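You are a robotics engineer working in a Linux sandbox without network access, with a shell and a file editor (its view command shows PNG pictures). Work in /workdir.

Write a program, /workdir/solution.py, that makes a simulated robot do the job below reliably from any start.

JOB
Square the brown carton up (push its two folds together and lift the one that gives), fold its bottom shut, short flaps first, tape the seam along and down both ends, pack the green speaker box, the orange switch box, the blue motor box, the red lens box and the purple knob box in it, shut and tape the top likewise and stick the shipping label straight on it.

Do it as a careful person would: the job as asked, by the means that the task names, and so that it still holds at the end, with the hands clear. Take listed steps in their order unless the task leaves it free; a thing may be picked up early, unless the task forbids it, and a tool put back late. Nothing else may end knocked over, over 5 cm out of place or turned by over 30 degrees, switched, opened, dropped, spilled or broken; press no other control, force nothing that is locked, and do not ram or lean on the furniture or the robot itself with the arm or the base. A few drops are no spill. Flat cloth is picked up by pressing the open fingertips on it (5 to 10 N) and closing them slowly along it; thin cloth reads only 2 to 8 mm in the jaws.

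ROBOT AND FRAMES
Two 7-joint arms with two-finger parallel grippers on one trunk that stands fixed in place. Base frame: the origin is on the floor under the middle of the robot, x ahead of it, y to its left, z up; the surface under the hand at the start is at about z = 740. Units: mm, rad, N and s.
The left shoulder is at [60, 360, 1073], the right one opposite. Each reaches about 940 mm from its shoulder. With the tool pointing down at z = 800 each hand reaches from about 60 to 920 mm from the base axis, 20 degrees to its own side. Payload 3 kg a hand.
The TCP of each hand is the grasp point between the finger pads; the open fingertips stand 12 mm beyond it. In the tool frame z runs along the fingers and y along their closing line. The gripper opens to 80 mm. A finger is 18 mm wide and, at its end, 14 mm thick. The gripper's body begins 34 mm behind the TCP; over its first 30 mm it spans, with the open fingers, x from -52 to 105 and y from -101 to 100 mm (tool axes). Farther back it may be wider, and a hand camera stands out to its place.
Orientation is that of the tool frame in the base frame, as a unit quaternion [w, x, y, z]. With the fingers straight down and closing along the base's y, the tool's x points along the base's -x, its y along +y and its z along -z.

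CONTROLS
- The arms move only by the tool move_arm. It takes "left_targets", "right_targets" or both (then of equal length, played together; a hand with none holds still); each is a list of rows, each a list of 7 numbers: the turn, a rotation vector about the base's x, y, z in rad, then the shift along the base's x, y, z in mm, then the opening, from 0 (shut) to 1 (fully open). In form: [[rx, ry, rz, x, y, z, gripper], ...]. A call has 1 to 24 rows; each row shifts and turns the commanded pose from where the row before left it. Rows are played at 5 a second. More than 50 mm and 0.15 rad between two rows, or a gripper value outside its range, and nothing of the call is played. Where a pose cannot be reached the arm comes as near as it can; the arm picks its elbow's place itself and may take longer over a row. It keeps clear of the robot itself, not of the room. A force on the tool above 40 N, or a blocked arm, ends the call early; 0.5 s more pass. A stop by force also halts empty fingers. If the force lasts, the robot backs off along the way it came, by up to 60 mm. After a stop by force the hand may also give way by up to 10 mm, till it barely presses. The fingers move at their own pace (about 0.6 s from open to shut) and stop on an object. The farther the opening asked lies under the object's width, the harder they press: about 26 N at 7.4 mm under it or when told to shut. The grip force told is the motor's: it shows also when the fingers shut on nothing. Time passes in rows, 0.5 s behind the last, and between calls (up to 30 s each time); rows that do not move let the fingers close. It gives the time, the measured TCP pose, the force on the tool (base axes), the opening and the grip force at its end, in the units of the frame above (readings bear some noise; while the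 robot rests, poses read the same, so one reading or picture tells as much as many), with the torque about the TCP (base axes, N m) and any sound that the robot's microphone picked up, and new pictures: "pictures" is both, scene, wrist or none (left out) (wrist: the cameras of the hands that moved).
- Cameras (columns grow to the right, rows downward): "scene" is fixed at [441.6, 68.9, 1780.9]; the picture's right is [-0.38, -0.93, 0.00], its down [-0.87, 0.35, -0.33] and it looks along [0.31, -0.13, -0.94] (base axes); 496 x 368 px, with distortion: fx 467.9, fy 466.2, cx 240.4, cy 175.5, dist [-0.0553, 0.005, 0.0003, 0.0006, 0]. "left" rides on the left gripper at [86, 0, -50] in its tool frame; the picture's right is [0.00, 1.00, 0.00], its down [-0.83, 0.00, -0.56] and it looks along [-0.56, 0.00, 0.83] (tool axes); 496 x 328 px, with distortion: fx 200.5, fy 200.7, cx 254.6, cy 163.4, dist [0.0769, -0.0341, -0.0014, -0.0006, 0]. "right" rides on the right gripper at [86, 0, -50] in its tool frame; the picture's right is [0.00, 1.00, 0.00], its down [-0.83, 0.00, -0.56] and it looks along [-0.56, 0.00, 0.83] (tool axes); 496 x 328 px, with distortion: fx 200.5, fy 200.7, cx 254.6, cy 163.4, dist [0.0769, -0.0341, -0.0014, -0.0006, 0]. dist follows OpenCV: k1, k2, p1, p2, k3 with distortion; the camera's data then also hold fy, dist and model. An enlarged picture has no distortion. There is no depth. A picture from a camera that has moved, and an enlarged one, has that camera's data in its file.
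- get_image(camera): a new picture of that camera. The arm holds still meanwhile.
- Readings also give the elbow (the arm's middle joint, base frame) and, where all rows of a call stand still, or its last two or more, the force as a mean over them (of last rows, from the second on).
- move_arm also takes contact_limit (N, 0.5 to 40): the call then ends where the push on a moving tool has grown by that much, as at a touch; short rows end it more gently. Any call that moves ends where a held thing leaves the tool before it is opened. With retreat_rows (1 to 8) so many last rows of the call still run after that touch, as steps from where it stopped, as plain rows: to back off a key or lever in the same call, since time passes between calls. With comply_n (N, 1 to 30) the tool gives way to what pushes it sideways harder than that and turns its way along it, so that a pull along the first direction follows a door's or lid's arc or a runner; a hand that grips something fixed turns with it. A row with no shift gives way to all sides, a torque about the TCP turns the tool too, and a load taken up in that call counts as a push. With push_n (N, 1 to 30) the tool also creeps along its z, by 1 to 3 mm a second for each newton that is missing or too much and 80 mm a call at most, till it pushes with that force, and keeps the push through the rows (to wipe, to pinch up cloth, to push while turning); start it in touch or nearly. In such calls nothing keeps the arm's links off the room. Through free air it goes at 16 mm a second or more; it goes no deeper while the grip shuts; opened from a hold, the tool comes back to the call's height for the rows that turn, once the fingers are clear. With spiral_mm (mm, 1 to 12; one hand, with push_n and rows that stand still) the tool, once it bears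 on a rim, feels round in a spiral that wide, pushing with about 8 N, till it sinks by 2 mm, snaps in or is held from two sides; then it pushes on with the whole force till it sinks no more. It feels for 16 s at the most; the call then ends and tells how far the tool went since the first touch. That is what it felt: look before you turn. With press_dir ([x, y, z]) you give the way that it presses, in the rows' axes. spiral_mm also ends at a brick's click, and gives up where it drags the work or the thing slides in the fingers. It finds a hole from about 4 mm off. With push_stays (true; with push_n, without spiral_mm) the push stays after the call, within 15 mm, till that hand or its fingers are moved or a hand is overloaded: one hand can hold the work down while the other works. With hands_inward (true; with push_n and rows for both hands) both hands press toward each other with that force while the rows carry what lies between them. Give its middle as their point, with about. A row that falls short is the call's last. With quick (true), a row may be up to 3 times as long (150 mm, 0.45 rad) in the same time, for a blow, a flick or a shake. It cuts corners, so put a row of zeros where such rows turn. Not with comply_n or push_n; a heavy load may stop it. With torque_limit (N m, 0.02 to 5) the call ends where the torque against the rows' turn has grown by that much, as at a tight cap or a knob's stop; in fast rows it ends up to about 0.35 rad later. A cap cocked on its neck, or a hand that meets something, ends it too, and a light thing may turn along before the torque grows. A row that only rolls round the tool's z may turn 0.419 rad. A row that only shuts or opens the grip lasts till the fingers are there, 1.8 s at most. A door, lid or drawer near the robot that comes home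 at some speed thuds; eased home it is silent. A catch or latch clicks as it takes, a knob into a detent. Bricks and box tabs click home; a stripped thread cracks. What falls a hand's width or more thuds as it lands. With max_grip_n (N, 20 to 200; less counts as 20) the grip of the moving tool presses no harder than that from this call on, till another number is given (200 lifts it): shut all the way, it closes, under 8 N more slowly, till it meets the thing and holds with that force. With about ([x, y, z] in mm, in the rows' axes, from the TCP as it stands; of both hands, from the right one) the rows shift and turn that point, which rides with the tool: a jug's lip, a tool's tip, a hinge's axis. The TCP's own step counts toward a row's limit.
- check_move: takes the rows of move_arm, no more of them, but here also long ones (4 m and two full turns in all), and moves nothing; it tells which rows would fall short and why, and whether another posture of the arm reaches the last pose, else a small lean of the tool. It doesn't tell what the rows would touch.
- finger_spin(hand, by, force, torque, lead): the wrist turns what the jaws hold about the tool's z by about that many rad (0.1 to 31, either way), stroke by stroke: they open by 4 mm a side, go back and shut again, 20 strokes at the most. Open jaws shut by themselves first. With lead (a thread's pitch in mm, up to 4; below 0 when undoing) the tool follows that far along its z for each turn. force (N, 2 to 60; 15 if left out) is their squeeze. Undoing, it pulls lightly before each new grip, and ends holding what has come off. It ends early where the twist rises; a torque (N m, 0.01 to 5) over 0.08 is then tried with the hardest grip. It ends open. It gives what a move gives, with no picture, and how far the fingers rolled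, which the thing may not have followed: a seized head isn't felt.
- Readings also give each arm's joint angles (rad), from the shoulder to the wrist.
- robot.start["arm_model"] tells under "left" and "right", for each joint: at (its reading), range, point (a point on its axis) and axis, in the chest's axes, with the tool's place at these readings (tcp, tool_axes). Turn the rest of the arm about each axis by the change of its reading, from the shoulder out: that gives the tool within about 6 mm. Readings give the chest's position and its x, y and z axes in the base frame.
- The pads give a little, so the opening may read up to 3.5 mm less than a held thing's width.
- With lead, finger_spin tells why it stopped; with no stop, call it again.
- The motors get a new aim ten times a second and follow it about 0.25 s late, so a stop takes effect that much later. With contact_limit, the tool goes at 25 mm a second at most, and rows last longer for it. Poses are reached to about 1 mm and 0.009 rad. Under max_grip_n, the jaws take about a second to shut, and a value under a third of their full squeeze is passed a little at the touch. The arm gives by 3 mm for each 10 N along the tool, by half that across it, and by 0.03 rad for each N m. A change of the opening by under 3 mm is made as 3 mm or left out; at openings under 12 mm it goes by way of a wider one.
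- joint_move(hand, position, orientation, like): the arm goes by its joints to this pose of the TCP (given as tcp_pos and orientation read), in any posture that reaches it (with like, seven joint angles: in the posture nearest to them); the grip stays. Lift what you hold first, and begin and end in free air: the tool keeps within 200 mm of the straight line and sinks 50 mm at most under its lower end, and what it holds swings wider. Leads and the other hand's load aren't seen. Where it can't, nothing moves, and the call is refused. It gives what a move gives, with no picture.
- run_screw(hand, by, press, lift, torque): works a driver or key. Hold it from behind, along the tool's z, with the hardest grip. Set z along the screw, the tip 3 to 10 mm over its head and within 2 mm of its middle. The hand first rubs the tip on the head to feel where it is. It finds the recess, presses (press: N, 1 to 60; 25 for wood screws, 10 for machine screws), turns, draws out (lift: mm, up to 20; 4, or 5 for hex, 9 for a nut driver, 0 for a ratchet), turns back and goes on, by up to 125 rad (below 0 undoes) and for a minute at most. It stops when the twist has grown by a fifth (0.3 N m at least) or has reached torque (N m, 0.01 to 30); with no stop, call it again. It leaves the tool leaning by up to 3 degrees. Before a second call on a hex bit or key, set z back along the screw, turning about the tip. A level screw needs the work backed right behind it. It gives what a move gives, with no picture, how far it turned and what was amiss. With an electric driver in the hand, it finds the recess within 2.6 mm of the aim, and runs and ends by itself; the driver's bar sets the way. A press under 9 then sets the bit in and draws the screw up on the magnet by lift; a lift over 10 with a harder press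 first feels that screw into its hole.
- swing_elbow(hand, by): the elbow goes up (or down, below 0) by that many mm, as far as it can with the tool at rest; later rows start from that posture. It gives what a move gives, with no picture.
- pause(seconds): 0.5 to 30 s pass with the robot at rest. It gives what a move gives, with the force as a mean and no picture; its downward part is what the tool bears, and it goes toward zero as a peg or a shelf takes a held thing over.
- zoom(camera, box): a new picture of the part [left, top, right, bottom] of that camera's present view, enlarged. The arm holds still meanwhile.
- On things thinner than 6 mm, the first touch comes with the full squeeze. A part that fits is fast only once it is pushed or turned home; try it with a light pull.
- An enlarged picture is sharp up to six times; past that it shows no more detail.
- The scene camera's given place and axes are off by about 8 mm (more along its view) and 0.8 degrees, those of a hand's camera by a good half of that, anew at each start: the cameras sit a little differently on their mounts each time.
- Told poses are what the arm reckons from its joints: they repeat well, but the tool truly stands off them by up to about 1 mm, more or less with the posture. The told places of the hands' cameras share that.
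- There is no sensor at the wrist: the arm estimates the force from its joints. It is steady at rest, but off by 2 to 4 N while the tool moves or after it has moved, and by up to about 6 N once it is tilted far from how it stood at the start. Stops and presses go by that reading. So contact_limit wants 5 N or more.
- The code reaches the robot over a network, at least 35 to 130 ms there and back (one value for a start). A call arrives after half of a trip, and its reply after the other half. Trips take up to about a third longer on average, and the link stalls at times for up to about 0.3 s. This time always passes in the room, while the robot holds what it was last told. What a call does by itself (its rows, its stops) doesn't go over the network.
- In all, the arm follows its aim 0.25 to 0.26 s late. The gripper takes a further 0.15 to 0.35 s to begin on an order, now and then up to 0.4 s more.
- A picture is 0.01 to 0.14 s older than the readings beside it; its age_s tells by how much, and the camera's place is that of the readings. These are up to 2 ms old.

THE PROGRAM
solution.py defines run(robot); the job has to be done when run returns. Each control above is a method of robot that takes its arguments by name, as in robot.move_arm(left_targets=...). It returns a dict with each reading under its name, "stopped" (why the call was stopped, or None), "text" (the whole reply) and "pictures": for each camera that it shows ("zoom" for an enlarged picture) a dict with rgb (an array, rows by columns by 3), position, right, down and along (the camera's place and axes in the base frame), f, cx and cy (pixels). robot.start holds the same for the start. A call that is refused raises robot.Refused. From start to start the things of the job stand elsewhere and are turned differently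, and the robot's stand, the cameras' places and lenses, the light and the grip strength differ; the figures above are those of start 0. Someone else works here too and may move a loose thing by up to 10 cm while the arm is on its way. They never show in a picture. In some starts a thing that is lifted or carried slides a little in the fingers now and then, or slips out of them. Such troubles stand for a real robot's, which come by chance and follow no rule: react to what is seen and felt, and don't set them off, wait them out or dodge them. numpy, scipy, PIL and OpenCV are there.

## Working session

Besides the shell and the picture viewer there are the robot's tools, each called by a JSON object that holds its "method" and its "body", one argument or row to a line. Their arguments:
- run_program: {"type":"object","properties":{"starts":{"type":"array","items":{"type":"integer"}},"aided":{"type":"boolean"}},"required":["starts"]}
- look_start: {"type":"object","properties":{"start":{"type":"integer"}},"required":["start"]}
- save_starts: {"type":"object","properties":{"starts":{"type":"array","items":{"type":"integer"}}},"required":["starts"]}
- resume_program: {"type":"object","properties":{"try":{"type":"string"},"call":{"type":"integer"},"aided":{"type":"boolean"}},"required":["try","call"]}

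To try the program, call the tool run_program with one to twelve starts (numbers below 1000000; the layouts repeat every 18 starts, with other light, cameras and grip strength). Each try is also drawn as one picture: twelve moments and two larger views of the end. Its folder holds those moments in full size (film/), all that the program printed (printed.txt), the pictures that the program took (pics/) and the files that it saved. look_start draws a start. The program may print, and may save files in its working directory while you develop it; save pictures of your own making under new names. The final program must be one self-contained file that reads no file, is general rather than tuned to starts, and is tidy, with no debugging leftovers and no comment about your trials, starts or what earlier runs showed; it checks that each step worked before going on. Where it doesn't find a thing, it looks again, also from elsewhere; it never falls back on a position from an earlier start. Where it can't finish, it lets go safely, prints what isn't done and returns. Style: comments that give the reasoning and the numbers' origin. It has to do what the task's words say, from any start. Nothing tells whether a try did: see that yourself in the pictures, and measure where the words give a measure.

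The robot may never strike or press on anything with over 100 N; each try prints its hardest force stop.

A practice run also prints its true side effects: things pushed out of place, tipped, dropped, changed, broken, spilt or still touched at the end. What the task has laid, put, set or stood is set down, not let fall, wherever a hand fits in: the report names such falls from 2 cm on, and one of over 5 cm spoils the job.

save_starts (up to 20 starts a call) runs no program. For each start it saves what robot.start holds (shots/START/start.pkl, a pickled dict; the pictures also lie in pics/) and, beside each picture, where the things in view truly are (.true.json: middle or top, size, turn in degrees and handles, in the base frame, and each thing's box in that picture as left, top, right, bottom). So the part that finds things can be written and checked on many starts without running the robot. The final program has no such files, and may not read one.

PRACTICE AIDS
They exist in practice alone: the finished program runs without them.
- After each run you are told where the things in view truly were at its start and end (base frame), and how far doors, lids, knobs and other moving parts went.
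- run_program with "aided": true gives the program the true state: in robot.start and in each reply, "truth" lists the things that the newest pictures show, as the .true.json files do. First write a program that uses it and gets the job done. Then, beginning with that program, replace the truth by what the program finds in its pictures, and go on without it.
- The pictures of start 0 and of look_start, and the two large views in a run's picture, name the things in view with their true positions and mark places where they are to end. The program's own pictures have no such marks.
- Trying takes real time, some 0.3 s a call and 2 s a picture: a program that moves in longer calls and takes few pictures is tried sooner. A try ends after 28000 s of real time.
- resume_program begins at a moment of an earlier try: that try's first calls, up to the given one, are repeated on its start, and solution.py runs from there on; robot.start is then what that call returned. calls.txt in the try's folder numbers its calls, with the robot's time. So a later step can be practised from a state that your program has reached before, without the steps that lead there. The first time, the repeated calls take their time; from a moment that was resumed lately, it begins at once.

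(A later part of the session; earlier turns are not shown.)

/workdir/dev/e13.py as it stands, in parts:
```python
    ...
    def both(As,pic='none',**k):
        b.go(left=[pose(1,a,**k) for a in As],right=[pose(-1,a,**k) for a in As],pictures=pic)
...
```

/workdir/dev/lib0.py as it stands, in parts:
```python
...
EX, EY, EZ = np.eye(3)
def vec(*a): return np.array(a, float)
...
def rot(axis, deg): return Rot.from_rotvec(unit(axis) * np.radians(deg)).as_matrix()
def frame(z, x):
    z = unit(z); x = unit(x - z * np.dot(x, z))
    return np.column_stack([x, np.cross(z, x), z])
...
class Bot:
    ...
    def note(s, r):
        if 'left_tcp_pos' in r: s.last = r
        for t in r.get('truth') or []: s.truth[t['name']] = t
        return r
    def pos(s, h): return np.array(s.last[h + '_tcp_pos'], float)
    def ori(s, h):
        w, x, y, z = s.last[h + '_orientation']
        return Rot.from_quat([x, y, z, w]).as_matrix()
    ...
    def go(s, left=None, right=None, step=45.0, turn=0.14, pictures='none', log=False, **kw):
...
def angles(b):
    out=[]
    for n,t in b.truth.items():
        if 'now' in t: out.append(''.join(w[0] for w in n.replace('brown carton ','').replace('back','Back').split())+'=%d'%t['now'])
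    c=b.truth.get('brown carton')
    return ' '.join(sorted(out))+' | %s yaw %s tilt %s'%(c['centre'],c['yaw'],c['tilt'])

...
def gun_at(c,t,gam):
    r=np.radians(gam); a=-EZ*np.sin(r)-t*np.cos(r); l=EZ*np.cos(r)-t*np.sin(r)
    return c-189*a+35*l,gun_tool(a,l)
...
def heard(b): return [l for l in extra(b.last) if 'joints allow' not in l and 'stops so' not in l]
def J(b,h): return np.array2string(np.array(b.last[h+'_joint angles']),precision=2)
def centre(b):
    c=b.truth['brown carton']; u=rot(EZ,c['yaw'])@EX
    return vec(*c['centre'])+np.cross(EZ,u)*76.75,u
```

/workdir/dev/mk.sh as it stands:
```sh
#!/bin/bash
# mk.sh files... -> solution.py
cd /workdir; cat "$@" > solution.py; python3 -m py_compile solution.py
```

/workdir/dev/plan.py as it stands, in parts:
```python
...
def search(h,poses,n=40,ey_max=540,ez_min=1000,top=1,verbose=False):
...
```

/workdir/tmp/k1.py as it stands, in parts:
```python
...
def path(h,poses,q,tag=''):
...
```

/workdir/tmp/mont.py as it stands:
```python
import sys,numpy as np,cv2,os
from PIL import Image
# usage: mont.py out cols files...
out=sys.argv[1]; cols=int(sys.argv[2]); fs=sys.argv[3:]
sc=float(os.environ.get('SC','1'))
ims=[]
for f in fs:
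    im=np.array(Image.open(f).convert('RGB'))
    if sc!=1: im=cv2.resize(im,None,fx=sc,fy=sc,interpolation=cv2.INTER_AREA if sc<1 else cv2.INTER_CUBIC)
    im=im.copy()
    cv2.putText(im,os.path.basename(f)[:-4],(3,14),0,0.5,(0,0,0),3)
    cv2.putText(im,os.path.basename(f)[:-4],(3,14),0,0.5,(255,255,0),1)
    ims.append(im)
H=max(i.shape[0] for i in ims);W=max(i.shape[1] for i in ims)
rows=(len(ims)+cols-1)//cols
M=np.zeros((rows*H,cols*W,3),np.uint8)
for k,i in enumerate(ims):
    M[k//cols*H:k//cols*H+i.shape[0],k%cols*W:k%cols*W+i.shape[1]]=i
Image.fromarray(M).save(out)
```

```bash
cd /workdir; cat > tmp/k2.py <<'E'
import sys; sys.path.insert(0,'dev')
from plan import *
def SE(C,deg,g0=150,g1=5):
    t=rot(EZ,deg)@EX
    return [gun_at(C-126*t-48*EZ,t,g0),gun_at(C-126*t,t,g0),gun_at(C-110*t+12*EZ,t,110),gun_at(C+12*EZ,t,90),gun_at(C+110*t+12*EZ,t,55),gun_at(C+126*t,t,g1),gun_at(C+126*t-48*EZ,t,g1)]
for top in (848,920):
  for C in (vec(680,0,top),vec(680,-100,top),vec(730,-50,top)):
    for d in (100,110,120,130,140): print('SE',C,d,search('right',SE(C,d),60,ez_min=900))
print(search('right',SE(vec(680,-50,848),120),60,verbose=True,ez_min=900))
E
time python3 tmp/k2.py
```

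```text
SE [680.   0. 848.] 100 []
SE [680.   0. 848.] 110 ['mar -0.42 sig 0.078 ey 161 ez 923 q0 [ 0.9   1.24 -1.09  1.89  2.74  1.49 -1.02]']
SE [680.   0. 848.] 120 ['mar -2.23 sig 0.049 ey 486 ez 1106 q0 [ 2.54 -1.11 -2.33  1.51  1.35  0.56 -1.37]']
SE [680.   0. 848.] 130 ['mar -0.10 sig 0.060 ey 285 ez 971 q0 [ 0.4   1.25 -0.72  1.19  2.25  1.4  -1.03]']
SE [680.   0. 848.] 140 []
SE [ 680. -100.  848.] 100 ['mar -0.46 sig 0.096 ey 171 ez 908 q0 [ 0.87  1.25 -1.14  2.11  2.8   1.59 -1.02]']
SE [ 680. -100.  848.] 110 ['mar -1.64 sig 0.098 ey 535 ez 1185 q0 [-0.82  0.96  0.76  1.73  1.58  0.63 -1.55]']
SE [ 680. -100.  848.] 120 ['mar -0.16 sig 0.072 ey 298 ez 989 q0 [ 0.39  1.14 -0.81  1.51  2.3   1.51 -1.13]']
SE [ 680. -100.  848.] 130 ['mar -0.25 sig 0.099 ey 332 ez 925 q0 [ 0.27  1.32 -0.81  1.12  2.26  1.55 -1.  ]']
SE [ 680. -100.  848.] 140 []
SE [730. -50. 848.] 100 []
SE [730. -50. 848.] 110 ['mar -0.48 sig 0.092 ey 216 ez 905 q0 [ 0.68  1.28 -1.05  1.66  2.67  1.46 -0.99]']
SE [730. -50. 848.] 120 []
SE [730. -50. 848.] 130 ['mar -0.11 sig 0.013 ey 375 ez 971 q0 [ 0.18  1.63 -1.09  0.54  2.58  1.36 -0.74]']
SE [730. -50. 848.] 140 []
SE [680.   0. 920.] 100 []
SE [680.   0. 920.] 110 ['mar -0.32 sig 0.097 ey 197 ez 948 q0 [ 0.85  0.95 -1.04  1.93  2.49  1.37 -1.08]']
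SE [680.   0. 920.] 120 ['mar -0.40 sig 0.096 ey 228 ez 913 q0 [ 0.67  1.03 -0.94  1.64  2.37  1.42 -1.03]']
SE [680.   0. 920.] 130 ['mar 0.01 sig 0.075 ey 306 ez 1004 q0 [-2.83 -1.03  2.61  1.26  2.02  1.31 -1.02]']
SE [680.   0. 920.] 140 ['mar -0.20 sig 0.014 ey 350 ez 946 q0 [ 0.22  1.48 -0.88  0.54  2.3   1.42 -0.71]']
SE [ 680. -100.  920.] 100 ['mar -0.43 sig 0.110 ey 183 ez 920 q0 [ 0.9   1.05 -1.22  2.15  2.61  1.52 -1.03]']
SE [ 680. -100.  920.] 110 ['mar -2.17 sig 0.053 ey 514 ez 1173 q0 [-0.82  0.77  0.75  1.8   1.61  0.65 -1.44]']
SE [ 680. -100.  920.] 120 ['mar -0.13 sig 0.085 ey 299 ez 1053 q0 [ 0.41  0.98 -0.82  1.58  2.2   1.48 -1.08]']
SE [ 680. -100.  920.] 130 ['mar -0.12 sig 0.104 ey 332 ez 968 q0 [ 0.26  1.14 -0.75  1.2   2.12  1.53 -0.97]']
SE [ 680. -100.  920.] 140 []
SE [730. -50. 920.] 100 ['mar -0.09 sig 0.009 ey 259 ez 1009 q0 [ 0.64  0.76 -0.84  1.95  2.44  1.17 -1.22]']
SE [730. -50. 920.] 110 ['mar -0.32 sig 0.077 ey 257 ez 942 q0 [ 0.57  0.95 -0.88  1.69  2.37  1.31 -1.08]']
SE [730. -50. 920.] 120 ['mar -0.39 sig 0.035 ey 291 ez 911 q0 [ 0.41  1.09 -0.8   1.35  2.26  1.37 -0.98]']
SE [730. -50. 920.] 130 ['mar -0.03 sig 0.054 ey 348 ez 990 q0 [ 0.21  1.34 -0.76  0.8   2.2   1.38 -0.8 ]']
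SE [730. -50. 920.] 140 []
   [ 834. -316.  864.] [-0.61  1.06  0.69  1.5   1.36  0.68 -1.33] mar 0.67 sig 0.141 elbow [ 341. -492. 1173.] wrist [ 674. -431.  974.]
   [ 834. -316.  912.] [-0.63  0.96  0.71  1.55  1.37  0.68 -1.27] mar 0.77 sig 0.144 elbow [ 330. -490. 1204.] wrist [ 671. -429. 1019.]
   [ 784. -230. 1026.] [-0.58  0.59  0.89  1.79  1.7   0.2  -1.93] mar 0.78 sig 0.099 elbow [ 278. -427. 1307.] wrist [ 615. -284. 1165.]
   [ 698.  -80. 1049.] [ 0.1   0.33  0.36  1.8   2.85  0.09 -2.99] mar 0.01 sig 0.098 elbow [ 232. -315. 1347.] wrist [ 562. -143. 1221.]
   [ 585.  114. 1035.] [ 1.17  0.35 -0.43  1.93  4.28  0.45 -4.56] mar -1.42 sig 0.156 elbow [ 162. -209. 1344.] wrist [ 435.   12. 1169.]
   [524. 220. 899.] [ 1.41  0.84 -0.38  1.69  4.47  1.03 -5.16] mar -1.61 sig 0.172 elbow [ 136.  -83. 1228.] wrist [323. 161. 983.]
   [524. 220. 851.] [ 1.4   0.95 -0.37  1.63  4.48  1.05 -5.11] mar -1.61 sig 0.167 elbow [ 141.  -68. 1196.] wrist [324. 164. 937.]
['mar -1.61 sig 0.086 ey 492 ez 1173 q0 [-0.61  1.06  0.69  1.5   1.36  0.68 -1.33]']
real	0m14.719s
user	0m14.866s
sys	0m0.044s
```

```bash
cd /workdir
cat dev/e9.py dev/e11.py dev/e13.py dev/e17.py
```

```text
def run(robot):
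    b=Bot(robot)
    t=b.truth['brown carton']; c=vec(*t['centre'][:2],740); u=rot(EZ,t['yaw'])@EX; w=np.cross(EZ,u)
    def show(tag):
        T=b.truth
        print(tag,b.force('right'),b.force('left'),[T[k]['now'] for k in T if 'left wall' in k],T['brown carton']['centre'],T['brown carton']['yaw'],T['brown carton']['tilt'],b.last['stopped'])
    R0=frame(-EZ,-w)
    L=lambda a,z: c+u*a+EZ*z
    RL=rot(w,-2)@R0
    KL=vec(0,-14,12); KR=vec(0,14,12)
    RR=rot(w,10)@R0
    b.go(left=[(L(-130,100),RL,0.0)],right=[(L(290,100),RR,0.0)])
    b.go(left=[(L(-116,7)-RL@KL,RL),(L(-111,1.8)-RL@KL,RL)],right=[(L(266,14)-RR@KR,RR),(L(261,9.5)-RR@KR,RR)],pictures='scene')
    def C(th,F):
        r=np.radians(th); p=vec(110+150*np.cos(r),3.5+150*np.sin(r)); d=unit(p-vec(-110,3.5))
        p=p-d*F*0.5+vec(0,1)
        return L(*p),L(-110+F*0.5*d[0],1.8)
    def arc(ths,F,RR,RL,KL,pic='none'):
        l=[];r=[]
        for th in ths:
            a,bb=C(th,F); r.append((a-RR@KR,RR)); l.append((bb-RL@KL,RL))
        b.go(left=l,right=r,pictures=pic); show('%d'%ths[-1])
    arc([2,2],14,RR,RL,KL); arc([3,4,6,8,11,14,17,20,24],18,RR,RL,KL);arc([24,24],7,RR,RL,KL)
    a,bb=C(24,7); way=[]
    for k in range(1,13):
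        ph=np.radians(90*k/12); R=rot(EZ,-90*k/12)@R0
        ext=14*np.cos(ph)+9*np.sin(ph)
        # the corner rolls along the fold: follow it so that the carton stays
        K=vec(-9,-14,12)
        way.append((bb+R0@vec(-9,0,0)-R@K,R))
    b.go(left=way); show('turned')
    RL=b.cmd['left'][1]; KL=vec(-9,-14,12)-RL.T@R0@vec(-9,0,0)
    arc([28,32,36,40,44,48],6,RR,RL,KL)
    RL0=RL; K=vec(-9,-14,12); side=R0@vec(-9,0,0)
    def pose(ph,d=0):
        r=np.radians(ph); be=max(0,ph-49); rb=np.radians(be)
        sh=np.interp(ph,[48,52,72],[0,50,140])
        h=max(1.8+10*np.sin(rb),106*np.sin(rb)-61*np.cos(rb)+5)
        R=rot(w,-be)@RL0
        ua=-110+sh+220-np.sqrt(220**2-h*h)+np.interp(ph,[48,90],[2.5,-1.5])
        dd=np.interp(ph,[48,70],[3,1])+d
        return (L(ua,h)+side-R@K,R),(L(110+sh+(150-dd)*np.cos(r),4.5+(150-dd)*np.sin(r))-RR@KR,RR)
    def arc2(ths,d=0,pic='none'):
        W=[pose(t,d) for t in ths]
        b.go(left=[x[0] for x in W],right=[x[1] for x in W],pictures=pic,step=15); show('%d'%ths[-1])
    arc2([49,50,51,52,56,60]); arc2([64,68,72]); arc2([76,80,84]); arc2([88,92,95],2,'scene'); arc2([95,95],4)
    p=b.cmd['left'][0]
    b.go(left=[(p-u*4-EZ*2,None),(p-u*8-EZ*3,None),(p-u*8-EZ*3,None)]); show('left 8')
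    b.go(left=[(p-u*15+EZ*5,None),(p-u*60+EZ*70,None),(p-u*120+EZ*220,None)]); show('left off')
    P=lambda x,d:pose(x,d)[1]
    for a in (105,115,125,135):
        b.go(right=[P(x,3) for x in (a-7,a-3,a)]); show(a)
    for a in (125,115,105,95,85,75):
        b.go(right=[P(x,1 if a>100 else -1) for x in (a+7,a+3,a)]); show(a)
def run(robot):
    b=Bot(robot)
    b.go(right=[(b.pos('right')+vec(0,-30,60),None),(vec(600,-380,1100),DOWN)],pictures='scene')
    t=b.truth['brown carton']; c=vec(*t['centre'][:2],740); u=rot(EZ,t['yaw'])@EX; w=np.cross(EZ,u)
    def show(tag):
        print(tag,b.pos('left'),b.force('left'),b.last['left_grip_width'],b.last['left_finger_force'],angles(b),b.last['stopped'])
    G=c-w*113+EZ*155.3
    R=frame(w,-u)
    print(b.ori('left'))
    b.go(left=[(G-w*60+EZ*100,rot(u,-45)@R,0.5),(G-w*50,R),(G,R)]); show('at')
    print(b.last['left_joint angles'])
    b.go(left=[(G,R,0.0)]*4); show('shut')
    way=[]
    for a in range(10,91,10):
        r=np.radians(a); z=max(240*np.sin(r)+155*np.cos(r),286*(a>57))+25
        way.append((vec(G[0]+a*1.5,G[1]+a*0.5,740+z),rot(u,-a)@R))
    b.go(left=way[:3],pictures='scene'); show('30')
    b.go(left=way[3:],pictures='scene'); show('90')
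    p,R=way[-1]
    b.go(left=[(vec(p[0],p[1],740+255),R)]); show('low')
    b.go(left=[(vec(p[0],p[1],740+240),R)],step=5); show('down')
    b.go(left=[(None,R,0.3)]*4); show('open')
    b.go(left=[(vec(p[0],p[1],740+320),R),(vec(600,300,1100),DOWN)],pictures='scene'); show('off')
    for n,t in b.truth.items():
        if 'carton' in n: print(n,t.get('centre'),t.get('pivot'),t.get('axis'),t.get('now'))
def run(robot):
    b=Bot(robot)
    b.note(robot.get_image(camera='scene'))
    c=vec(661,2,913)
    def show(tag):
        print(tag,b.force('left'),b.force('right'),angles(b),b.last['stopped'])
    def pose(s,a,r=41):
        R=DOWN
        q=np.radians(a); e=-s*EY*np.sin(q)+EZ*np.cos(q); n=s*EY*np.cos(q)+EZ*np.sin(q)
        if a<=90: P=c+s*EY*110+e*r+n*3.5+s*EY*54
        else: P=c+s*EY*110+e*(r-14)+n*3.5+s*EY*40
        return P+EZ*12,R,1.0
    def both(As,pic='none',**k):
        b.go(left=[pose(1,a,**k) for a in As],right=[pose(-1,a,**k) for a in As],pictures=pic)
    l,r=pose(1,-30),pose(-1,-30)
    b.go(left=[(b.pos('left')+vec(0,60,60),None),(l[0]+vec(0,60,60),l[1],1.0)],right=[(b.pos('right')+vec(0,-60,60),None),(r[0]+vec(0,-60,60),r[1],1.0)])
    both([-10,-5,-5,-5],'scene'); show('start')
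    for top in (90,112,135):
        both(list(np.arange(10,top,10))+[top]*5,'scene'); show(top)
        both(list(np.arange(top,10,-10))+[10]*3,'scene'); show('back')
def run(robot):
    b=Bot(robot)
    g={'yaw':10,'handles':[[585,-439,769]]}
    a=rot(EZ,g['yaw'])@EX; H=vec(*g['handles'][0])
    R=gun_tool(a,np.cross(EZ,a)); P=H+a*45
    def s(tag):
        g=b.truth['red tape gun']; Rr=b.ori('right'); 
        print(tag,b.force('right'),b.last['right_torque'],b.last['right_grip_width'],g['tilt'],'in tool',Rr.T@(vec(*g['centre'])-b.pos('right')),Rr.T@(vec(*g['handles'][0])-b.pos('right')),b.last['stopped'])
    b.go(right=[(vec(620,-400,1000),frame(-EZ,-EY)),(P+EZ*80,R,0.6),(P+EZ*6,R)],pictures='wrist'); s('over'); print(b.last['right_joint angles'])
    for z in (3,0):
        b.go(right=[(P+EZ*z,R)]*2); s(z)
    r=b.go(right=[(P,R,0.0)]*4); s('shut')
    b.go(right=[(P+EZ*40,R)],step=10); s('lift')
    p,R2=gun_at(vec(740,-150,960),-EX,60)
    b.go(right=[(P+EZ*200,R)],step=25); s('up')
    b.go(right=[(p,R2)],turn=0.1,step=25,pictures='both'); s('turned'); print(b.pos('right'),p,b.last['right_joint angles'])
    p,R2=gun_at(vec(795,8,945),-EX,88)
    b.go(right=[(p,R2)],turn=0.1,step=25,pictures='both'); s('far'); print(b.pos('right'),p,b.last['right_joint angles'])
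```

```bash
cd /workdir; cat > tmp/k2.py <<'E'
import sys; sys.path.insert(0,'dev')
from plan import *
def S(C,deg,gt=125):
    t=rot(EZ,deg)@EX
    return [gun_at(C-170*t+80*EZ,t,150),gun_at(C-126*t-48*EZ,t,150),gun_at(C-126*t,t,150),gun_at(C-110*t+12*EZ,t,gt),gun_at(C+25*t+12*EZ,t,gt),gun_at(C+25*t+12*EZ,t,145),gun_at(C-60*t+90*EZ,t,145)]
for top in (848,920):
  for C in (vec(660,-30,top),):
    for d in (100,110,115,120): 
      for gt in (110,125): print('S',C,d,gt,search('right',S(C,d,gt),60,top=2))
print(search('right',S(vec(660,-30,848),115),60,verbose=True))
E
time python3 tmp/k2.py
```

```text
S [660. -30. 848.] 100 110 ['mar 0.08 sig 0.154 ey 208 ez 1223 q0 [ 0.98  0.75 -1.24  2.21  2.43  1.34 -1.11]', 'mar -0.03 sig 0.115 ey 296 ez 1270 q0 [ 0.66  0.45 -0.88  2.17  2.26  1.11 -1.3 ]']
S [660. -30. 848.] 100 125 ['mar 0.10 sig 0.148 ey 296 ez 1270 q0 [ 0.66  0.45 -0.88  2.17  2.26  1.11 -1.3 ]', 'mar 0.09 sig 0.150 ey 208 ez 1223 q0 [ 0.98  0.75 -1.24  2.21  2.43  1.34 -1.11]']
S [660. -30. 848.] 110 110 ['mar 0.30 sig 0.162 ey 245 ez 1208 q0 [ 0.72  0.8  -1.05  1.93  2.29  1.39 -1.08]', 'mar 0.29 sig 0.132 ey 299 ez 1240 q0 [ 0.5   0.62 -0.77  1.91  2.14  1.23 -1.18]']
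S [660. -30. 848.] 110 125 ['mar 0.39 sig 0.173 ey 299 ez 1240 q0 [ 0.5   0.62 -0.77  1.91  2.14  1.23 -1.18]', 'mar 0.38 sig 0.175 ey 342 ez 1256 q0 [ 0.24  0.52 -0.45  1.9   2.03  1.1  -1.24]']
S [660. -30. 848.] 115 110 ['mar 0.44 sig 0.145 ey 304 ez 1222 q0 [ 0.43  0.7  -0.72  1.76  2.09  1.28 -1.12]', 'mar 0.40 sig 0.139 ey 341 ez 1236 q0 [ 0.22  0.62 -0.45  1.75  1.97  1.16 -1.17]']
S [660. -30. 848.] 115 125 ['mar 0.54 sig 0.176 ey 376 ez 1243 q0 [-0.01  0.58 -0.16  1.74  1.87  1.05 -1.21]', 'mar 0.53 sig 0.182 ey 341 ez 1236 q0 [ 0.22  0.62 -0.45  1.75  1.97  1.16 -1.17]']
S [660. -30. 848.] 120 110 ['mar 0.57 sig 0.159 ey 311 ez 1201 q0 [ 0.37  0.79 -0.67  1.6   2.04  1.33 -1.07]', 'mar 0.55 sig 0.140 ey 380 ez 1220 q0 [-0.04  0.68 -0.13  1.58  1.78  1.09 -1.14]']
S [660. -30. 848.] 120 125 ['mar 0.72 sig 0.145 ey 466 ez 1202 q0 [-0.54  0.74  0.53  1.58  1.46  0.81 -1.15]', 'mar 0.71 sig 0.159 ey 423 ez 1216 q0 [-0.31  0.69  0.23  1.58  1.62  0.94 -1.15]']
S [660. -30. 920.] 100 110 ['mar 0.25 sig 0.088 ey 305 ez 1303 q0 [ 0.9   0.35 -1.12  2.16  2.16  1.04 -1.17]', 'mar 0.22 sig 0.131 ey 223 ez 1270 q0 [ 1.1   0.62 -1.38  2.19  2.29  1.24 -1.04]']
S [660. -30. 920.] 100 125 ['mar 0.26 sig 0.109 ey 306 ez 1303 q0 [ 0.9   0.35 -1.12  2.16  2.16  1.04 -1.17]', 'mar 0.22 sig 0.124 ey 223 ez 1270 q0 [ 1.1   0.62 -1.38  2.19  2.29  1.24 -1.04]']
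S [660. -30. 920.] 110 110 ['mar 0.49 sig 0.105 ey 290 ez 1274 q0 [ 0.64  0.54 -0.93  1.91  2.07  1.21 -1.06]', 'mar 0.35 sig 0.087 ey 364 ez 1300 q0 [ 0.09  0.37 -0.27  1.89  1.89  0.98 -1.15]']
S [660. -30. 920.] 110 125 ['mar 0.53 sig 0.144 ey 364 ez 1300 q0 [ 0.09  0.37 -0.27  1.89  1.89  0.98 -1.15]', 'mar 0.50 sig 0.146 ey 290 ez 1274 q0 [ 0.64  0.54 -0.93  1.91  2.07  1.21 -1.06]']
S [660. -30. 920.] 115 110 ['mar 0.60 sig 0.100 ey 368 ez 1282 q0 [ 0.05  0.47 -0.23  1.74  1.81  1.04 -1.08]', 'mar 0.59 sig 0.123 ey 295 ez 1257 q0 [ 0.54  0.63 -0.86  1.77  2.04  1.28 -1.01]']
S [660. -30. 920.] 115 125 ['mar 0.69 sig 0.141 ey 419 ez 1279 q0 [-0.35  0.47  0.26  1.74  1.67  0.88 -1.11]', 'mar 0.69 sig 0.156 ey 368 ez 1282 q0 [ 0.05  0.47 -0.23  1.74  1.81  1.04 -1.08]']
S [660. -30. 920.] 120 110 ['mar 0.78 sig 0.117 ey 372 ez 1261 q0 [ 0.01  0.57 -0.19  1.59  1.74  1.09 -1.02]', 'mar 0.77 sig 0.101 ey 419 ez 1257 q0 [-0.33  0.58  0.25  1.58  1.56  0.94 -1.03]']
S [660. -30. 920.] 120 125 ['mar 0.88 sig 0.138 ey 453 ez 1248 q0 [-0.52  0.62  0.5   1.59  1.44  0.84 -1.02]', 'mar 0.86 sig 0.152 ey 419 ez 1257 q0 [-0.33  0.58  0.25  1.58  1.56  0.94 -1.03]']
   [ 808. -348.  992.] [-0.01  0.58 -0.16  1.74  1.87  1.05 -1.21] mar 0.99 sig 0.183 elbow [ 301. -377. 1293.] wrist [ 633. -445. 1095.]
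   [ 790. -308.  864.] [-0.    0.77 -0.11  1.75  2.03  1.07 -1.44] mar 0.83 sig 0.184 elbow [ 339. -370. 1243.] wrist [ 627. -413.  980.]
   [ 790. -308.  912.] [ 0.01  0.67 -0.11  1.79  1.99  1.05 -1.38] mar 0.87 sig 0.189 elbow [ 320. -368. 1270.] wrist [ 624. -411. 1025.]
   [ 764. -254.  995.] [ 0.19  0.41 -0.13  1.93  2.03  0.69 -1.68] mar 0.84 sig 0.189 elbow [ 258. -332. 1331.] wrist [ 593. -318. 1126.]
   [ 707. -132.  995.] [ 0.35  0.33 -0.04  2.01  2.33  0.53 -1.88] mar 0.54 sig 0.176 elbow [ 230. -302. 1346.] wrist [ 547. -203. 1137.]
   [ 723. -166.  940.] [ 0.21  0.46 -0.03  2.02  2.25  0.84 -1.61] mar 0.61 sig 0.205 elbow [ 271. -318. 1319.] wrist [ 567. -268. 1066.]
   [ 759. -243. 1018.] [ 0.13  0.38 -0.1   1.95  2.    0.85 -1.36] mar 0.86 sig 0.201 elbow [ 253. -342. 1336.] wrist [ 588. -335. 1131.]
['mar 0.54 sig 0.176 ey 376 ez 1243 q0 [-0.01  0.58 -0.16  1.74  1.87  1.05 -1.21]']
real	0m8.393s
user	0m8.431s
sys	0m0.052s
```

```bash
cd /workdir; cat >> dev/lib0.py <<'E'
def jmove(b,h,p,R,like=None):
    kw={} if like is None else dict(like=[float(x) for x in like])
    r=b.note(b.r.joint_move(hand=h,position=[float(x) for x in p],orientation=[float(x) for x in Rot.from_matrix(R).as_quat()[[3,0,1,2]]],**kw))
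    b.cmd[h]=(np.array(p,float),R); return r
def az(d): return rot(EZ,d)@EX
E
cat > dev/e24.py <<'E'
def run(robot):
    b=Bot(robot)
    p,R=b.cmd['right']
    b.go(right=[(p+vec(0,-250,0),R)])
    p,R=b.cmd['left']
    b.go(left=[(p+vec(0,0,20),R)],step=5)
    b.go(left=[(p+vec(0,0,40),R,1.0),(vec(657,0,960),frame(-EZ,EX))],pictures='both',log=True)
    C,u=centre(b); print(C,u); C[2]=932.5
    b.go(left=[(C+8*EZ,None)])
    b.go(left=[(C-5*EZ,None)]*2,step=4,log=True)
    W=vec(660,-30,C[2]-5); C[2]-=5
    b.go(left=[(C+(W-C)*k/10,frame(-EZ,az(11.6*k))) for k in range(1,11)],log=True)
    b.go(left=[(W+40*EZ,None)],step=10,pictures='both'); print(angles(b),J(b,'left'))
    C,t=centre(b); C[2]=920.5; print(C,t)
    RL=frame(-t*np.cos(0.7)-EZ*np.sin(0.7),EZ)
    b.go(left=[(C+t*85+60*EZ,frame(-EZ,az(0)),0.75),(C+t*85+40*EZ,frame(-EZ,-t)),(C+t*85+25*EZ,RL)],log=True); print(J(b,'left'),heard(b))
    b.go(left=[(C+t*85+0*EZ,RL)],contact_limit=12,log=True)
    p,R=gun_at(C-170*t+80*EZ,t,150)
    jmove(b,'right',p,R,[0.05,0.47,-0.23,1.74,1.81,1.04,-1.08]); print(J(b,'right'),heard(b))
    b.note(robot.get_image(camera='scene'))
    g=b.truth['red tape gun']; print(b.ori('right').T@(vec(*g['centre'])-b.pos('right')),angles(b))
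E
dev/mk.sh dev/lib0.py dev/e24.py
```

```text
(no output)
```

{"method": "resume_program", "body": {
  "try": "033_start12",
  "call": 163,
  "aided": true
}}

```text
start 12: the program crashed; ended at 389 s after 11 calls; force stops 0; side effects: wj carton back bottom is still touched; wj carton front bottom is still touched; wj tape gun is still touched; picture: runs/040_start12/film.png
truly, at the start (base frame, mm): brown carton middle [700.0, 65.0, 742.0], turned -90.0 degrees; green speaker box middle [649.0, 310.0, 757.0], turned -117.0 degrees; brown carton inside top [655.0, 65.0, 818.0], turned -90.0 degrees; orange switch box middle [640.0, 418.0, 757.0], turned 77.0 degrees; blue motor box middle [837.0, 366.0, 757.0], turned 125.0 degrees; red lens box middle [758.0, 228.0, 757.0], turned -175.0 degrees; purple knob box middle [539.0, 319.0, 757.0], turned 87.0 degrees; shipping label middle [870.0, -245.0, 815.0], turned -90.0 degrees; brown carton back bottom flap middle [611.0, -85.0, 751.0], turned to 0.0 degrees (shut 90.0, open 0.0); brown carton back wall middle [700.0, -85.0, 751.0], turned to 178.0 degrees (shut 90.0, open 0.0); brown carton back top flap middle [789.0, -85.0, 751.0], turned to 0.0 degrees (shut 90.0, open 0.0); brown carton front bottom flap middle [611.0, 65.0, 742.0], turned to 0.0 degrees (shut 90.0, open 0.0); brown carton left bottom flap middle [615.0, 100.0, 748.0], turned to 0.0 degrees (shut 90.0, open 0.0); brown carton left wall middle [700.0, 100.0, 748.0], turned to 2.0 degrees (shut 90.0, open 0.0); brown carton front top flap middle [789.0, 65.0, 742.0], turned to 0.0 degrees (shut 90.0, open 0.0); brown carton left top flap middle [785.0, 100.0, 748.0], turned to 0.0 degrees (shut 90.0, open 0.0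)
truly, at the end (base frame, mm): brown carton middle [654.0, -83.0, 867.0], turned -1.0 degrees; green speaker box middle [649.0, 310.0, 757.0], turned -117.0 degrees; brown carton inside top [656.0, -6.0, 911.0], turned -1.0 degrees; orange switch box middle [640.0, 418.0, 757.0], turned 77.0 degrees; blue motor box middle [837.0, 366.0, 757.0], turned 125.0 degrees; red lens box middle [778.0, 223.0, 757.0], turned -166.0 degrees; purple knob box middle [539.0, 319.0, 757.0], turned 87.0 degrees; shipping label middle [870.0, -245.0, 815.0], turned -90.0 degrees; brown carton right wall middle [769.0, -9.0, 866.0], turned to 88.9 degrees (shut 90.0, open 0.0); red tape gun middle [681.0, -245.0, 1169.0], turned 2.0 degrees; brown carton back bottom flap middle [660.0, 32.0, 917.0], turned to 90.3 degrees (shut 90.0, open 0.0); brown carton front bottom flap middle [655.0, -45.0, 917.0], turned to 90.3 degrees (shut 90.0, open 0.0); brown carton back wall middle [661.0, 71.0, 867.0], turned to 91.1 degrees (shut 90.0, open 0.0); brown carton left bottom flap middle [584.0, -5.0, 913.0], turned to 90.1 degrees (shut 90.0, open 0.0); brown carton back top flap middle [661.0, 71.0, 778.0], turned to -0.7 degrees (shut 90.0, open 0.0); brown carton left wall middle [546.0, -3.0, 867.0], turned to 88.9 degrees (shut 90.0, open 0.0)
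truly, parts that move: brown carton back bottom flap turns from 90 (shut) to 0 (open) degrees: 0 at the start, 0 to 90.3 on the way, 90.3 at the end; brown carton back wall turns from 90 (shut) to 0 (open) degrees: 178 at the start, 91.1 to 178 on the way, 91.1 at the end; brown carton back top flap turns from 90 (shut) to 0 (open) degrees: 0 at the start, -2.9 to 1.2 on the way, -0.7 at the end; brown carton front bottom flap turns from 90 (shut) to 0 (open) degrees: 0 at the start, 0 to 90.3 on the way, 90.3 at the end; brown carton left bottom flap turns from 90 (shut) to 0 (open) degrees: 0 at the start, 0 to 90.1 on the way, 90.1 at the end; brown carton left wall turns from 90 (shut) to 0 (open) degrees: 2 at the start, 2 to 88.9 on the way, 88.9 at the end; brown carton front top flap turns from 90 (shut) to 0 (open) degrees: 0 at the start, 0 to 0 on the way, 0 at the end; brown carton left top flap turns from 90 (shut) to 0 (open) degrees: 0 at the start, 0 to 0 on the way, -0 at the end
  left [657.1   1.4 953.5] F [0.7 1.1 2.4] w 79.6 0.1 stop: None
[656.7  -2.3 866. ] [ 1. -0.  0.]
  left [657.2  -2.9 930.4] F [-4.8  0.9 19.3] w 79.2 0.0 stop: None
  left [663.3 -29.3 930.2] F [ 1.6  2.4 17.1] w 79.6 0.5 stop: None
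Bbf=90 Btf=0 Bw=91 fbf=90 lbf=90 ltf=0 lw=88 rbf=90 rw=88 | [654.0, -83.0, 866.0] yaw -1.0 tilt 90 [ 0.22  0.67  0.46  1.45 -0.3   1.09 -0.38]
[655.3  -6.3 920.5] [ 1. -0.  0.]
  left [742.7  -6.6 951.4] F [ 0.1 -1.1  1.1] w 59.7 0.1 stop: None
[ 0.4   1.17  0.25  0.5  -0.15  1.6   0.5 ] ['left hand out of reach, approached as far as the arm can: row 16 (row 16: the arm is stretched; short by 2.0 mm and 0.087 rad)']
  left [741.3  -6.8 931.5] F [-0.6  0.6  9.5] w 59.7 0.0 stop: None
Traceback (most recent call last):
  File "solution.py", line 133, in run
    jmove(b,'right',p,R,[0.05,0.47,-0.23,1.74,1.81,1.04,-1.08]); print(J(b,'right'),heard(b))
    ~~~~~^^^^^^^^^^^^^^^^^^^^^^^^^^^^^^^^^^^^^^^^^^^^^^^^^^^^^^
  File "solution.py", line 112, in jmove
    r=b.note(b.r.joint_move(hand=h,position=[float(x) for x in p],orientation=[float(x) for x in Rot.from_matrix(R).as_quat()[[3,0,1,2]]],**kw))
             ~~~~~~~~~~~~~~^^^^^^^^^^^^^^^^^^^^^^^^^^^^^^^^^^^^^^^^^^^^^^^^^^^^^^^^^^^^^^^^^^^^^^^^^^^^^^^^^^^^^^^^^^^^^^^^^^^^^^^^^^^^^^^^^^^^
Refused: it found no way there; nothing moved
```

```bash
cd /workdir; SC=1.5 python3 tmp/mont.py tmp/m.png 1 $(ls runs/040_start12/pics/*.png | tail -1); tail -1 runs/040_start12/calls.txt
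```

```text
173 388.4 s move_arm
```

View /workdir/tmp/m.png

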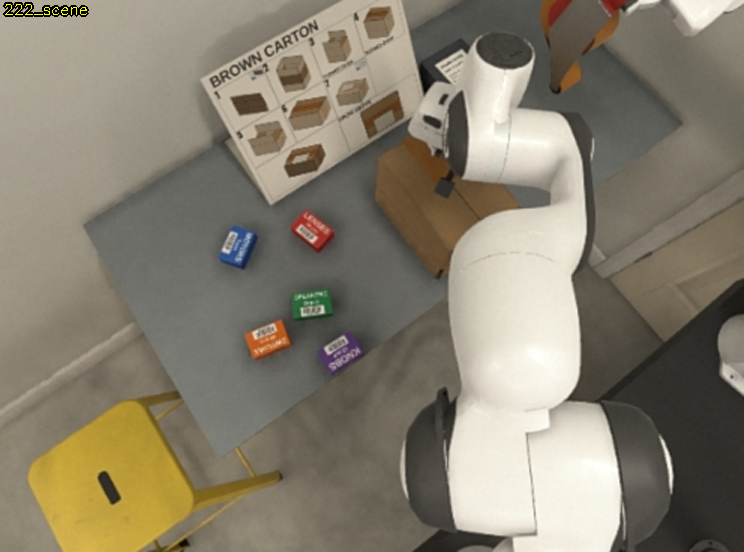

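```bash
cd /workdir
mkdir -p src; cat > src/a_core.py <<'E'
import cv2
import numpy as np
from scipy.optimize import least_squares
from scipy.spatial.transform import Rotation

EX, EY, EZ = np.eye(3)
HANDS = ("left", "right")
SIDE = {"left": 1, "right": -1}


class Trouble(Exception):
    """A step did not work and could not be put right."""


# ---------------------------------------------------------------- geometry

def vec(*values):
    return np.array(values, float)


def unit(v):
    return np.asarray(v, float) / np.linalg.norm(v)


def sind(deg):
    return np.sin(np.radians(deg))


def cosd(deg):
    return np.cos(np.radians(deg))


def heading(deg):
    """Level unit vector, so many degrees to the left of straight ahead."""
    return vec(cosd(deg), sind(deg), 0)


def wrap(deg, period=360):
    return (deg + period / 2) % period - period / 2


def turn(axis, deg):
    return Rotation.from_rotvec(unit(axis) * np.radians(deg)).as_matrix()


def tool(along, camera_side):
    """Tool axes with the fingers along one direction and the camera toward another."""
    z = unit(along)
    x = unit(camera_side - z * np.dot(camera_side, z))
    return np.column_stack([x, np.cross(z, x), z])


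def upright(camera_side, pitch=0):
    """Fingers down, then swung toward the camera's side by pitch degrees."""
    return tool(-EZ * cosd(pitch) + camera_side * sind(pitch),
                camera_side * cosd(pitch) + EZ * sind(pitch))


def placed(point, axes, part, grip=None):
    """The waypoint that puts a part of the tool (given in tool axes) on a point."""
    return point - axes @ part, axes, grip


# ---------------------------------------------------------------- the arms

class Arms:
    """Moves both hands through waypoints (position, axes, opening) and keeps the readings."""

    def __init__(self, robot):
        self.robot = robot
        self.reading = robot.start
        self.sounds = ""
        self.aim = {}
        self.grip = {}
        for hand in HANDS:
            self.grip[hand] = min(1.0, self.width(hand) / 80)
            self.aim[hand] = (self.position(hand), self.axes(hand))

    def note(self, reply):
        if "left_tcp_pos" in reply:
            self.reading = reply
        self.sounds += "".join(line for line in reply["text"].split("\n") if line.startswith("heard"))
        return reply

    def position(self, hand):
        return vec(*self.reading[hand + "_tcp_pos"])

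    def axes(self, hand):
        w, x, y, z = self.reading[hand + "_orientation"]
        return Rotation.from_quat([x, y, z, w]).as_matrix()

    def force(self, hand):
        return vec(*(self.reading.get(hand + "_mean force") or self.reading[hand + "_contact_force"]))

    def width(self, hand):
        return self.reading[hand + "_grip_width"]

    def move(self, left=None, right=None, step=45, swing=0.14, may_stop=False, **options):
        """Play waypoints, both hands in step. None in a waypoint keeps what was.
        Returns False if a touch or the arm's reach ended the move, where that is allowed."""
        ways = {hand: way for hand, way in zip(HANDS, (left, right)) if way}
        rows = {hand: [] for hand in ways}
        for k in range(max(map(len, ways.values()))):
            legs = {}
            for hand, way in ways.items():
                point, axes, grip = (tuple(way[k]) + (None,))[:3] if k < len(way) else (None,) * 3
                old_point, old_axes = self.aim[hand]
                point = old_point if point is None else point
                axes = old_axes if axes is None else axes
                if grip is not None:
                    self.grip[hand] = grip
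                legs[hand] = np.r_[Rotation.from_matrix(axes @ old_axes.T).as_rotvec(), point - old_point]
                self.aim[hand] = (point, axes)
            count = max(1, *(int(np.ceil(max(np.linalg.norm(leg[:3]) / swing, np.linalg.norm(leg[3:]) / step)))
                             for leg in legs.values()))
            for hand, leg in legs.items():
                rows[hand] += [(leg / count).tolist() + [float(self.grip[hand])]] * count
        for first in range(0, len(rows[hand]), 24):
            targets = {hand + "_targets": rows[hand][first:first + 24] for hand in rows}
            reply = self.note(self.robot.move_arm(pictures="none", **targets, **options))
            if reply["stopped"] or "out of reach" in reply["text"]:
                for hand in ways:
                    self.aim[hand] = (self.position(hand), self.axes(hand))
                if may_stop:
                    return False
                raise Trouble("a move was cut short (%s)" % (reply["stopped"] or "out of reach"))
        return True

    def one(self, hand, *way, **options):
        return self.move(**{hand: way}, **options)

    def shift(self, hand, by, grip=None, **options):
        return self.one(hand, (self.aim[hand][0] + by, None, grip), **options)

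    def set_grip(self, hand, grip):
        self.one(hand, (None, None, grip), (None, None), (None, None))

    def rest(self, seconds=0.5):
        self.note(self.robot.pause(seconds=seconds))

    def posture(self, hand, point, axes, joints):
        """Go by the joints into a known posture: the elbow drifts in straight moves."""
        x, y, z, w = Rotation.from_matrix(axes).as_quat().tolist()
        self.note(self.robot.joint_move(hand=hand, position=point.tolist(),
                                        orientation=[w, x, y, z], like=list(joints)))
        self.aim[hand] = (point, axes)
E
cat > dev/dbg.py <<'E'

# ---- dev only
np.set_printoptions(precision=1, suppress=True, linewidth=200)
TRUTH = {}
_note = Arms.note
def note(self, reply):
    for t in reply.get('truth') or []: TRUTH[t['name']] = t
    if 'out of reach' in reply['text'] or reply.get('stopped'):
        print('   !', reply.get('stopped') or '', [l[l.find('row'):][:130] for l in reply['text'].split('\n') if 'out of reach' in l])
    return _note(self, reply)
Arms.note = note
_init = Arms.__init__
def init(self, robot):
    _init(self, robot)
    for t in robot.start.get('truth') or []: TRUTH[t['name']] = t
    for h in HANDS:
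        if robot.start[h + '_finger_force'] > 5: self.grip[h] = 0.0
Arms.__init__ = init
def angles():
    out = []
    for n, t in TRUTH.items():
        if 'now' in t: out.append(''.join(w[0] for w in n.replace('brown carton ', '').replace('back', 'Back').split()) + '=%d' % t['now'])
    c = TRUTH.get('brown carton')
    return ' '.join(sorted(out)) + (' | %s yaw %s tilt %s' % (true_centre(), c['yaw'], c['tilt']) if c else '')
def true_centre():
    a, b = TRUTH.get('brown carton'), TRUTH.get('brown carton back wall')
    return (vec(*a['centre']) + vec(*b['centre'])) / 2 if a and b else None
def peek(arms, cam='scene'):
    return arms.note(arms.robot.get_image(camera=cam))['pictures'][cam]
def J(arms, h): return np.array2string(np.array(arms.reading[h + '_joint angles']), precision=2)
def proj(pic, P):
    d = np.asarray(P, float) - pic['position']; z = d @ pic['along']; x = d @ pic['right'] / z; y = d @ pic['down'] / z
    k = pic.get('dist', np.zeros(5)); r2 = x * x + y * y; s = 1 + k[0] * r2 + k[1] * r2 * r2
    return np.stack([pic['f'] * x * s + pic['cx'], pic.get('fy', pic['f']) * y * s + pic['cy']], -1)
def zoom(arms, P, size, cam='scene'):
    pic = peek(arms, cam); c = proj(pic, P); H, W = pic['rgb'].shape[:2]
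    hh = size * H / W; l = min(max(c[0] - size / 2, 0), W - size); t = min(max(c[1] - hh / 2, 0), H - hh)
    arms.note(arms.robot.zoom(camera=cam, box=[int(l), int(t), int(l + size), int(t + hh)]))
def say(arms, tag, *more):
    print(tag, 'L', arms.force('left'), 'R', arms.force('right'), arms.sounds, *more); arms.sounds = ''
E
cat > dev/e25.py <<'E'
TABLE=740.
def gun_axes(a, l):
    return tool(-np.cross(a, l) * cosd(26) + a * sind(26), a)
def gun_at(c, t, g):
    a = -EZ * sind(g) - t * cosd(g); l = EZ * cosd(g) - t * sind(g)
    return c - 189 * a + 35 * l, gun_axes(a, l)
def squeeze_turn(arms, C, half, a0, a1, top):
    def pose(hand, a, gap, z):
        out = heading(a) * SIDE[hand]
        return placed(C + out * (half + gap) + EZ * z, upright(out, -6), vec(-9, 0, 8), 0.9)
    def both(*ws, **k): arms.move(**{h: [pose(h, *w) for w in ws] for h in HANDS}, **k)
    both((a0, 25, top + 40), (a0, 25, top - 20))
    both((a0, -2, top - 20), step=8); say(arms, 'squeezed')
    both(*[(a, -2, top - 20) for a in np.linspace(a0, a1, int(abs(a1 - a0) / 6) + 2)]); say(arms, 'turned')
    both((a1, 10, top - 20), step=6)
    both((a1, 25, top + 40))
    peek(arms); print(angles(), J(arms,'left'), J(arms,'right'))
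def run(robot):
    arms = Arms(robot)
    a = heading(10); R = gun_axes(a, np.cross(EZ, a)); P = vec(585, -439, 769) + a * 45
    arms.shift('left', EZ * 20, step=5); arms.shift('left', vec(0, 150, 100))
    arms.one('right', (vec(620, -300, 1150), None), (P + EZ * 200, R), (P + EZ * 20, R)); print(J(arms, 'right'))
    arms.one('right', (P + EZ, R), step=5); say(arms, 'gun down')
    arms.set_grip('right', 0.6); arms.shift('right', EZ * 120)
    peek(arms, 'right'); print(TRUTH['red tape gun'])
    C = vec(657, -3, 0)
    arms.move(left=[(vec(657, 200, 1000), upright(EY))], right=[(vec(657, -200, 1000), upright(-EY))])
    squeeze_turn(arms, C, 78.5, 90, 145, 920.5)
    squeeze_turn(arms, C, 113.5, 55, 115, 920.5)
E
dev/mk.sh src/a_core.py dev/dbg.py dev/e25.py
```

```text
(no output)
```

{"method": "resume_program", "body": {
  "try": "033_start12",
  "call": 163,
  "aided": true
}}

```text
start 12: the program ran to its end; ended at 398 s after 21 calls; force stops 0; side effects: none; picture: runs/041_start12/film.png
truly, at the start (base frame, mm): brown carton middle [700.0, 65.0, 742.0], turned -90.0 degrees; green speaker box middle [649.0, 310.0, 757.0], turned -117.0 degrees; brown carton inside top [655.0, 65.0, 818.0], turned -90.0 degrees; orange switch box middle [640.0, 418.0, 757.0], turned 77.0 degrees; blue motor box middle [837.0, 366.0, 757.0], turned 125.0 degrees; red lens box middle [758.0, 228.0, 757.0], turned -175.0 degrees; purple knob box middle [539.0, 319.0, 757.0], turned 87.0 degrees; shipping label middle [870.0, -245.0, 815.0], turned -90.0 degrees; brown carton back bottom flap middle [611.0, -85.0, 751.0], turned to 0.0 degrees (shut 90.0, open 0.0); brown carton back wall middle [700.0, -85.0, 751.0], turned to 178.0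 degrees (shut 90.0, open 0.0); brown carton back top flap middle [789.0, -85.0, 751.0], turned to 0.0 degrees (shut 90.0, open 0.0); brown carton front bottom flap middle [611.0, 65.0, 742.0], turned to 0.0 degrees (shut 90.0, open 0.0); brown carton left bottom flap middle [615.0, 100.0, 748.0], turned to 0.0 degrees (shut 90.0, open 0.0); brown carton left wall middle [700.0, 100.0, 748.0], turned to 2.0 degrees (shut 90.0, open 0.0); brown carton front top flap middle [789.0, 65.0, 742.0], turned to 0.0 degrees (shut 90.0, open 0.0); brown carton left top flap middle [785.0, 100.0, 748.0], turned to 0.0 degrees (shut 90.0, open 0.0)
truly, at the end (base frame, mm): brown carton middle [728.0, 31.0, 866.0], turned 116.0 degrees; green speaker box middle [649.0, 310.0, 757.0], turned -117.0 degrees; brown carton inside top [659.0, -3.0, 911.0], turned 116.0 degrees; orange switch box middle [640.0, 418.0, 757.0], turned 77.0 degrees; blue motor box middle [837.0, 366.0, 757.0], turned 125.0 degrees; red lens box middle [778.0, 223.0, 757.0], turned -166.0 degrees; purple knob box middle [539.0, 319.0, 757.0], turned 87.0 degrees; shipping label middle [870.0, -245.0, 815.0], turned -90.0 degrees; brown carton left bottom flap middle [691.0, -68.0, 913.0], turned to 89.9 degrees (shut 90.0, open 0.0); brown carton right wall middle [609.0, 99.0, 866.0], turned to 88.9 degrees (shut 90.0, open 0.0); brown carton left wall middle [707.0, -102.0, 866.0], turned to 88.9 degrees (shut 90.0, open 0.0); brown carton back bottom flap middle [623.0, -17.0, 917.0], turned to 90.2 degrees (shut 90.0, open 0.0); brown carton front bottom flap middle [694.0, 14.0, 917.0], turned to 90.2 degrees (shut 90.0, open 0.0); brown carton right top flap middle [610.0, 99.0, 782.0], turned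 to -0.0 degrees (shut 90.0, open 0.0); brown carton left top flap middle [707.0, -102.0, 782.0], turned to -0.0 degrees (shut 90.0, open 0.0); brown carton back wall middle [589.0, -34.0, 866.0], turned to 91.1 degrees (shut 90.0, open 0.0)
truly, parts that move: brown carton back bottom flap turns from 90 (shut) to 0 (open) degrees: 0 at the start, 0 to 90.3 on the way, 90.2 at the end; brown carton back wall turns from 90 (shut) to 0 (open) degrees: 178 at the start, 91.1 to 178 on the way, 91.1 at the end; brown carton back top flap turns from 90 (shut) to 0 (open) degrees: 0 at the start, -0.7 to 0.5 on the way, -0.2 at the end; brown carton front bottom flap turns from 90 (shut) to 0 (open) degrees: 0 at the start, 0 to 90.3 on the way, 90.2 at the end; brown carton left bottom flap turns from 90 (shut) to 0 (open) degrees: 0 at the start, 0 to 90.1 on the way, 89.9 at the end; brown carton left wall turns from 90 (shut) to 0 (open) degrees: 2 at the start, 2 to 88.9 on the way, 88.9 at the end; brown carton front top flap turns from 90 (shut) to 0 (open) degrees: 0 at the start, 0 to 0 on the way, 0 at the end; brown carton left top flap turns from 90 (shut) to 0 (open) degrees: 0 at the start, 0 to 0 on the way, -0 at the end
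[-0.43  0.61  0.13  2.27 -0.8  -0.18 -2.82]
gun down L [0.6 1.3 3.5] R [-1.6  1.8 -1.1] 
{'name': 'red tape gun', 'centre': [675.0, -405.0, 769.0], 'size': [307.0, 125.0, 58.0], 'yaw': 10.0, 'tilt': 0, 'foot_top_z': [740.0, 798.0], 'handles': [[585.0, -438.0, 769.0]]}
squeezed L [-1.3  7.   2.9] R [ 1.2 -4.1 -0.6] 
turned L [-3.8  5.9  2.4] R [ 7.6 -3.9 -0.5] 
Bbf=90 Btf=0 Bw=91 fbf=90 lbf=90 ltf=0 lw=88 rbf=90 rw=88 | [659.   0. 866.] yaw 55.0 tilt 90 [ 0.22  0.21  0.31  2.15 -0.08  0.68 -0.03] [ 0.01  0.9   0.64  1.11 -0.41  1.32 -1.96]
squeezed L [3.1 5.  2. ] R [-3.3 -3.   1.5] 
turned L [-2.5  7.4  1. ] R [ 3.6 -5.2  0.4] 
Bbf=90 Btf=0 Bw=91 fbf=90 lbf=89 ltf=0 lw=88 rbf=89 rtf=0 rw=88 | [658.5  -1.5 866. ] yaw 116.0 tilt 90 [ 0.04  0.21  0.35  2.14  0.02  0.73 -0.76] [-0.22  0.67  0.67  1.53 -0.33  1.09 -1.51]
```

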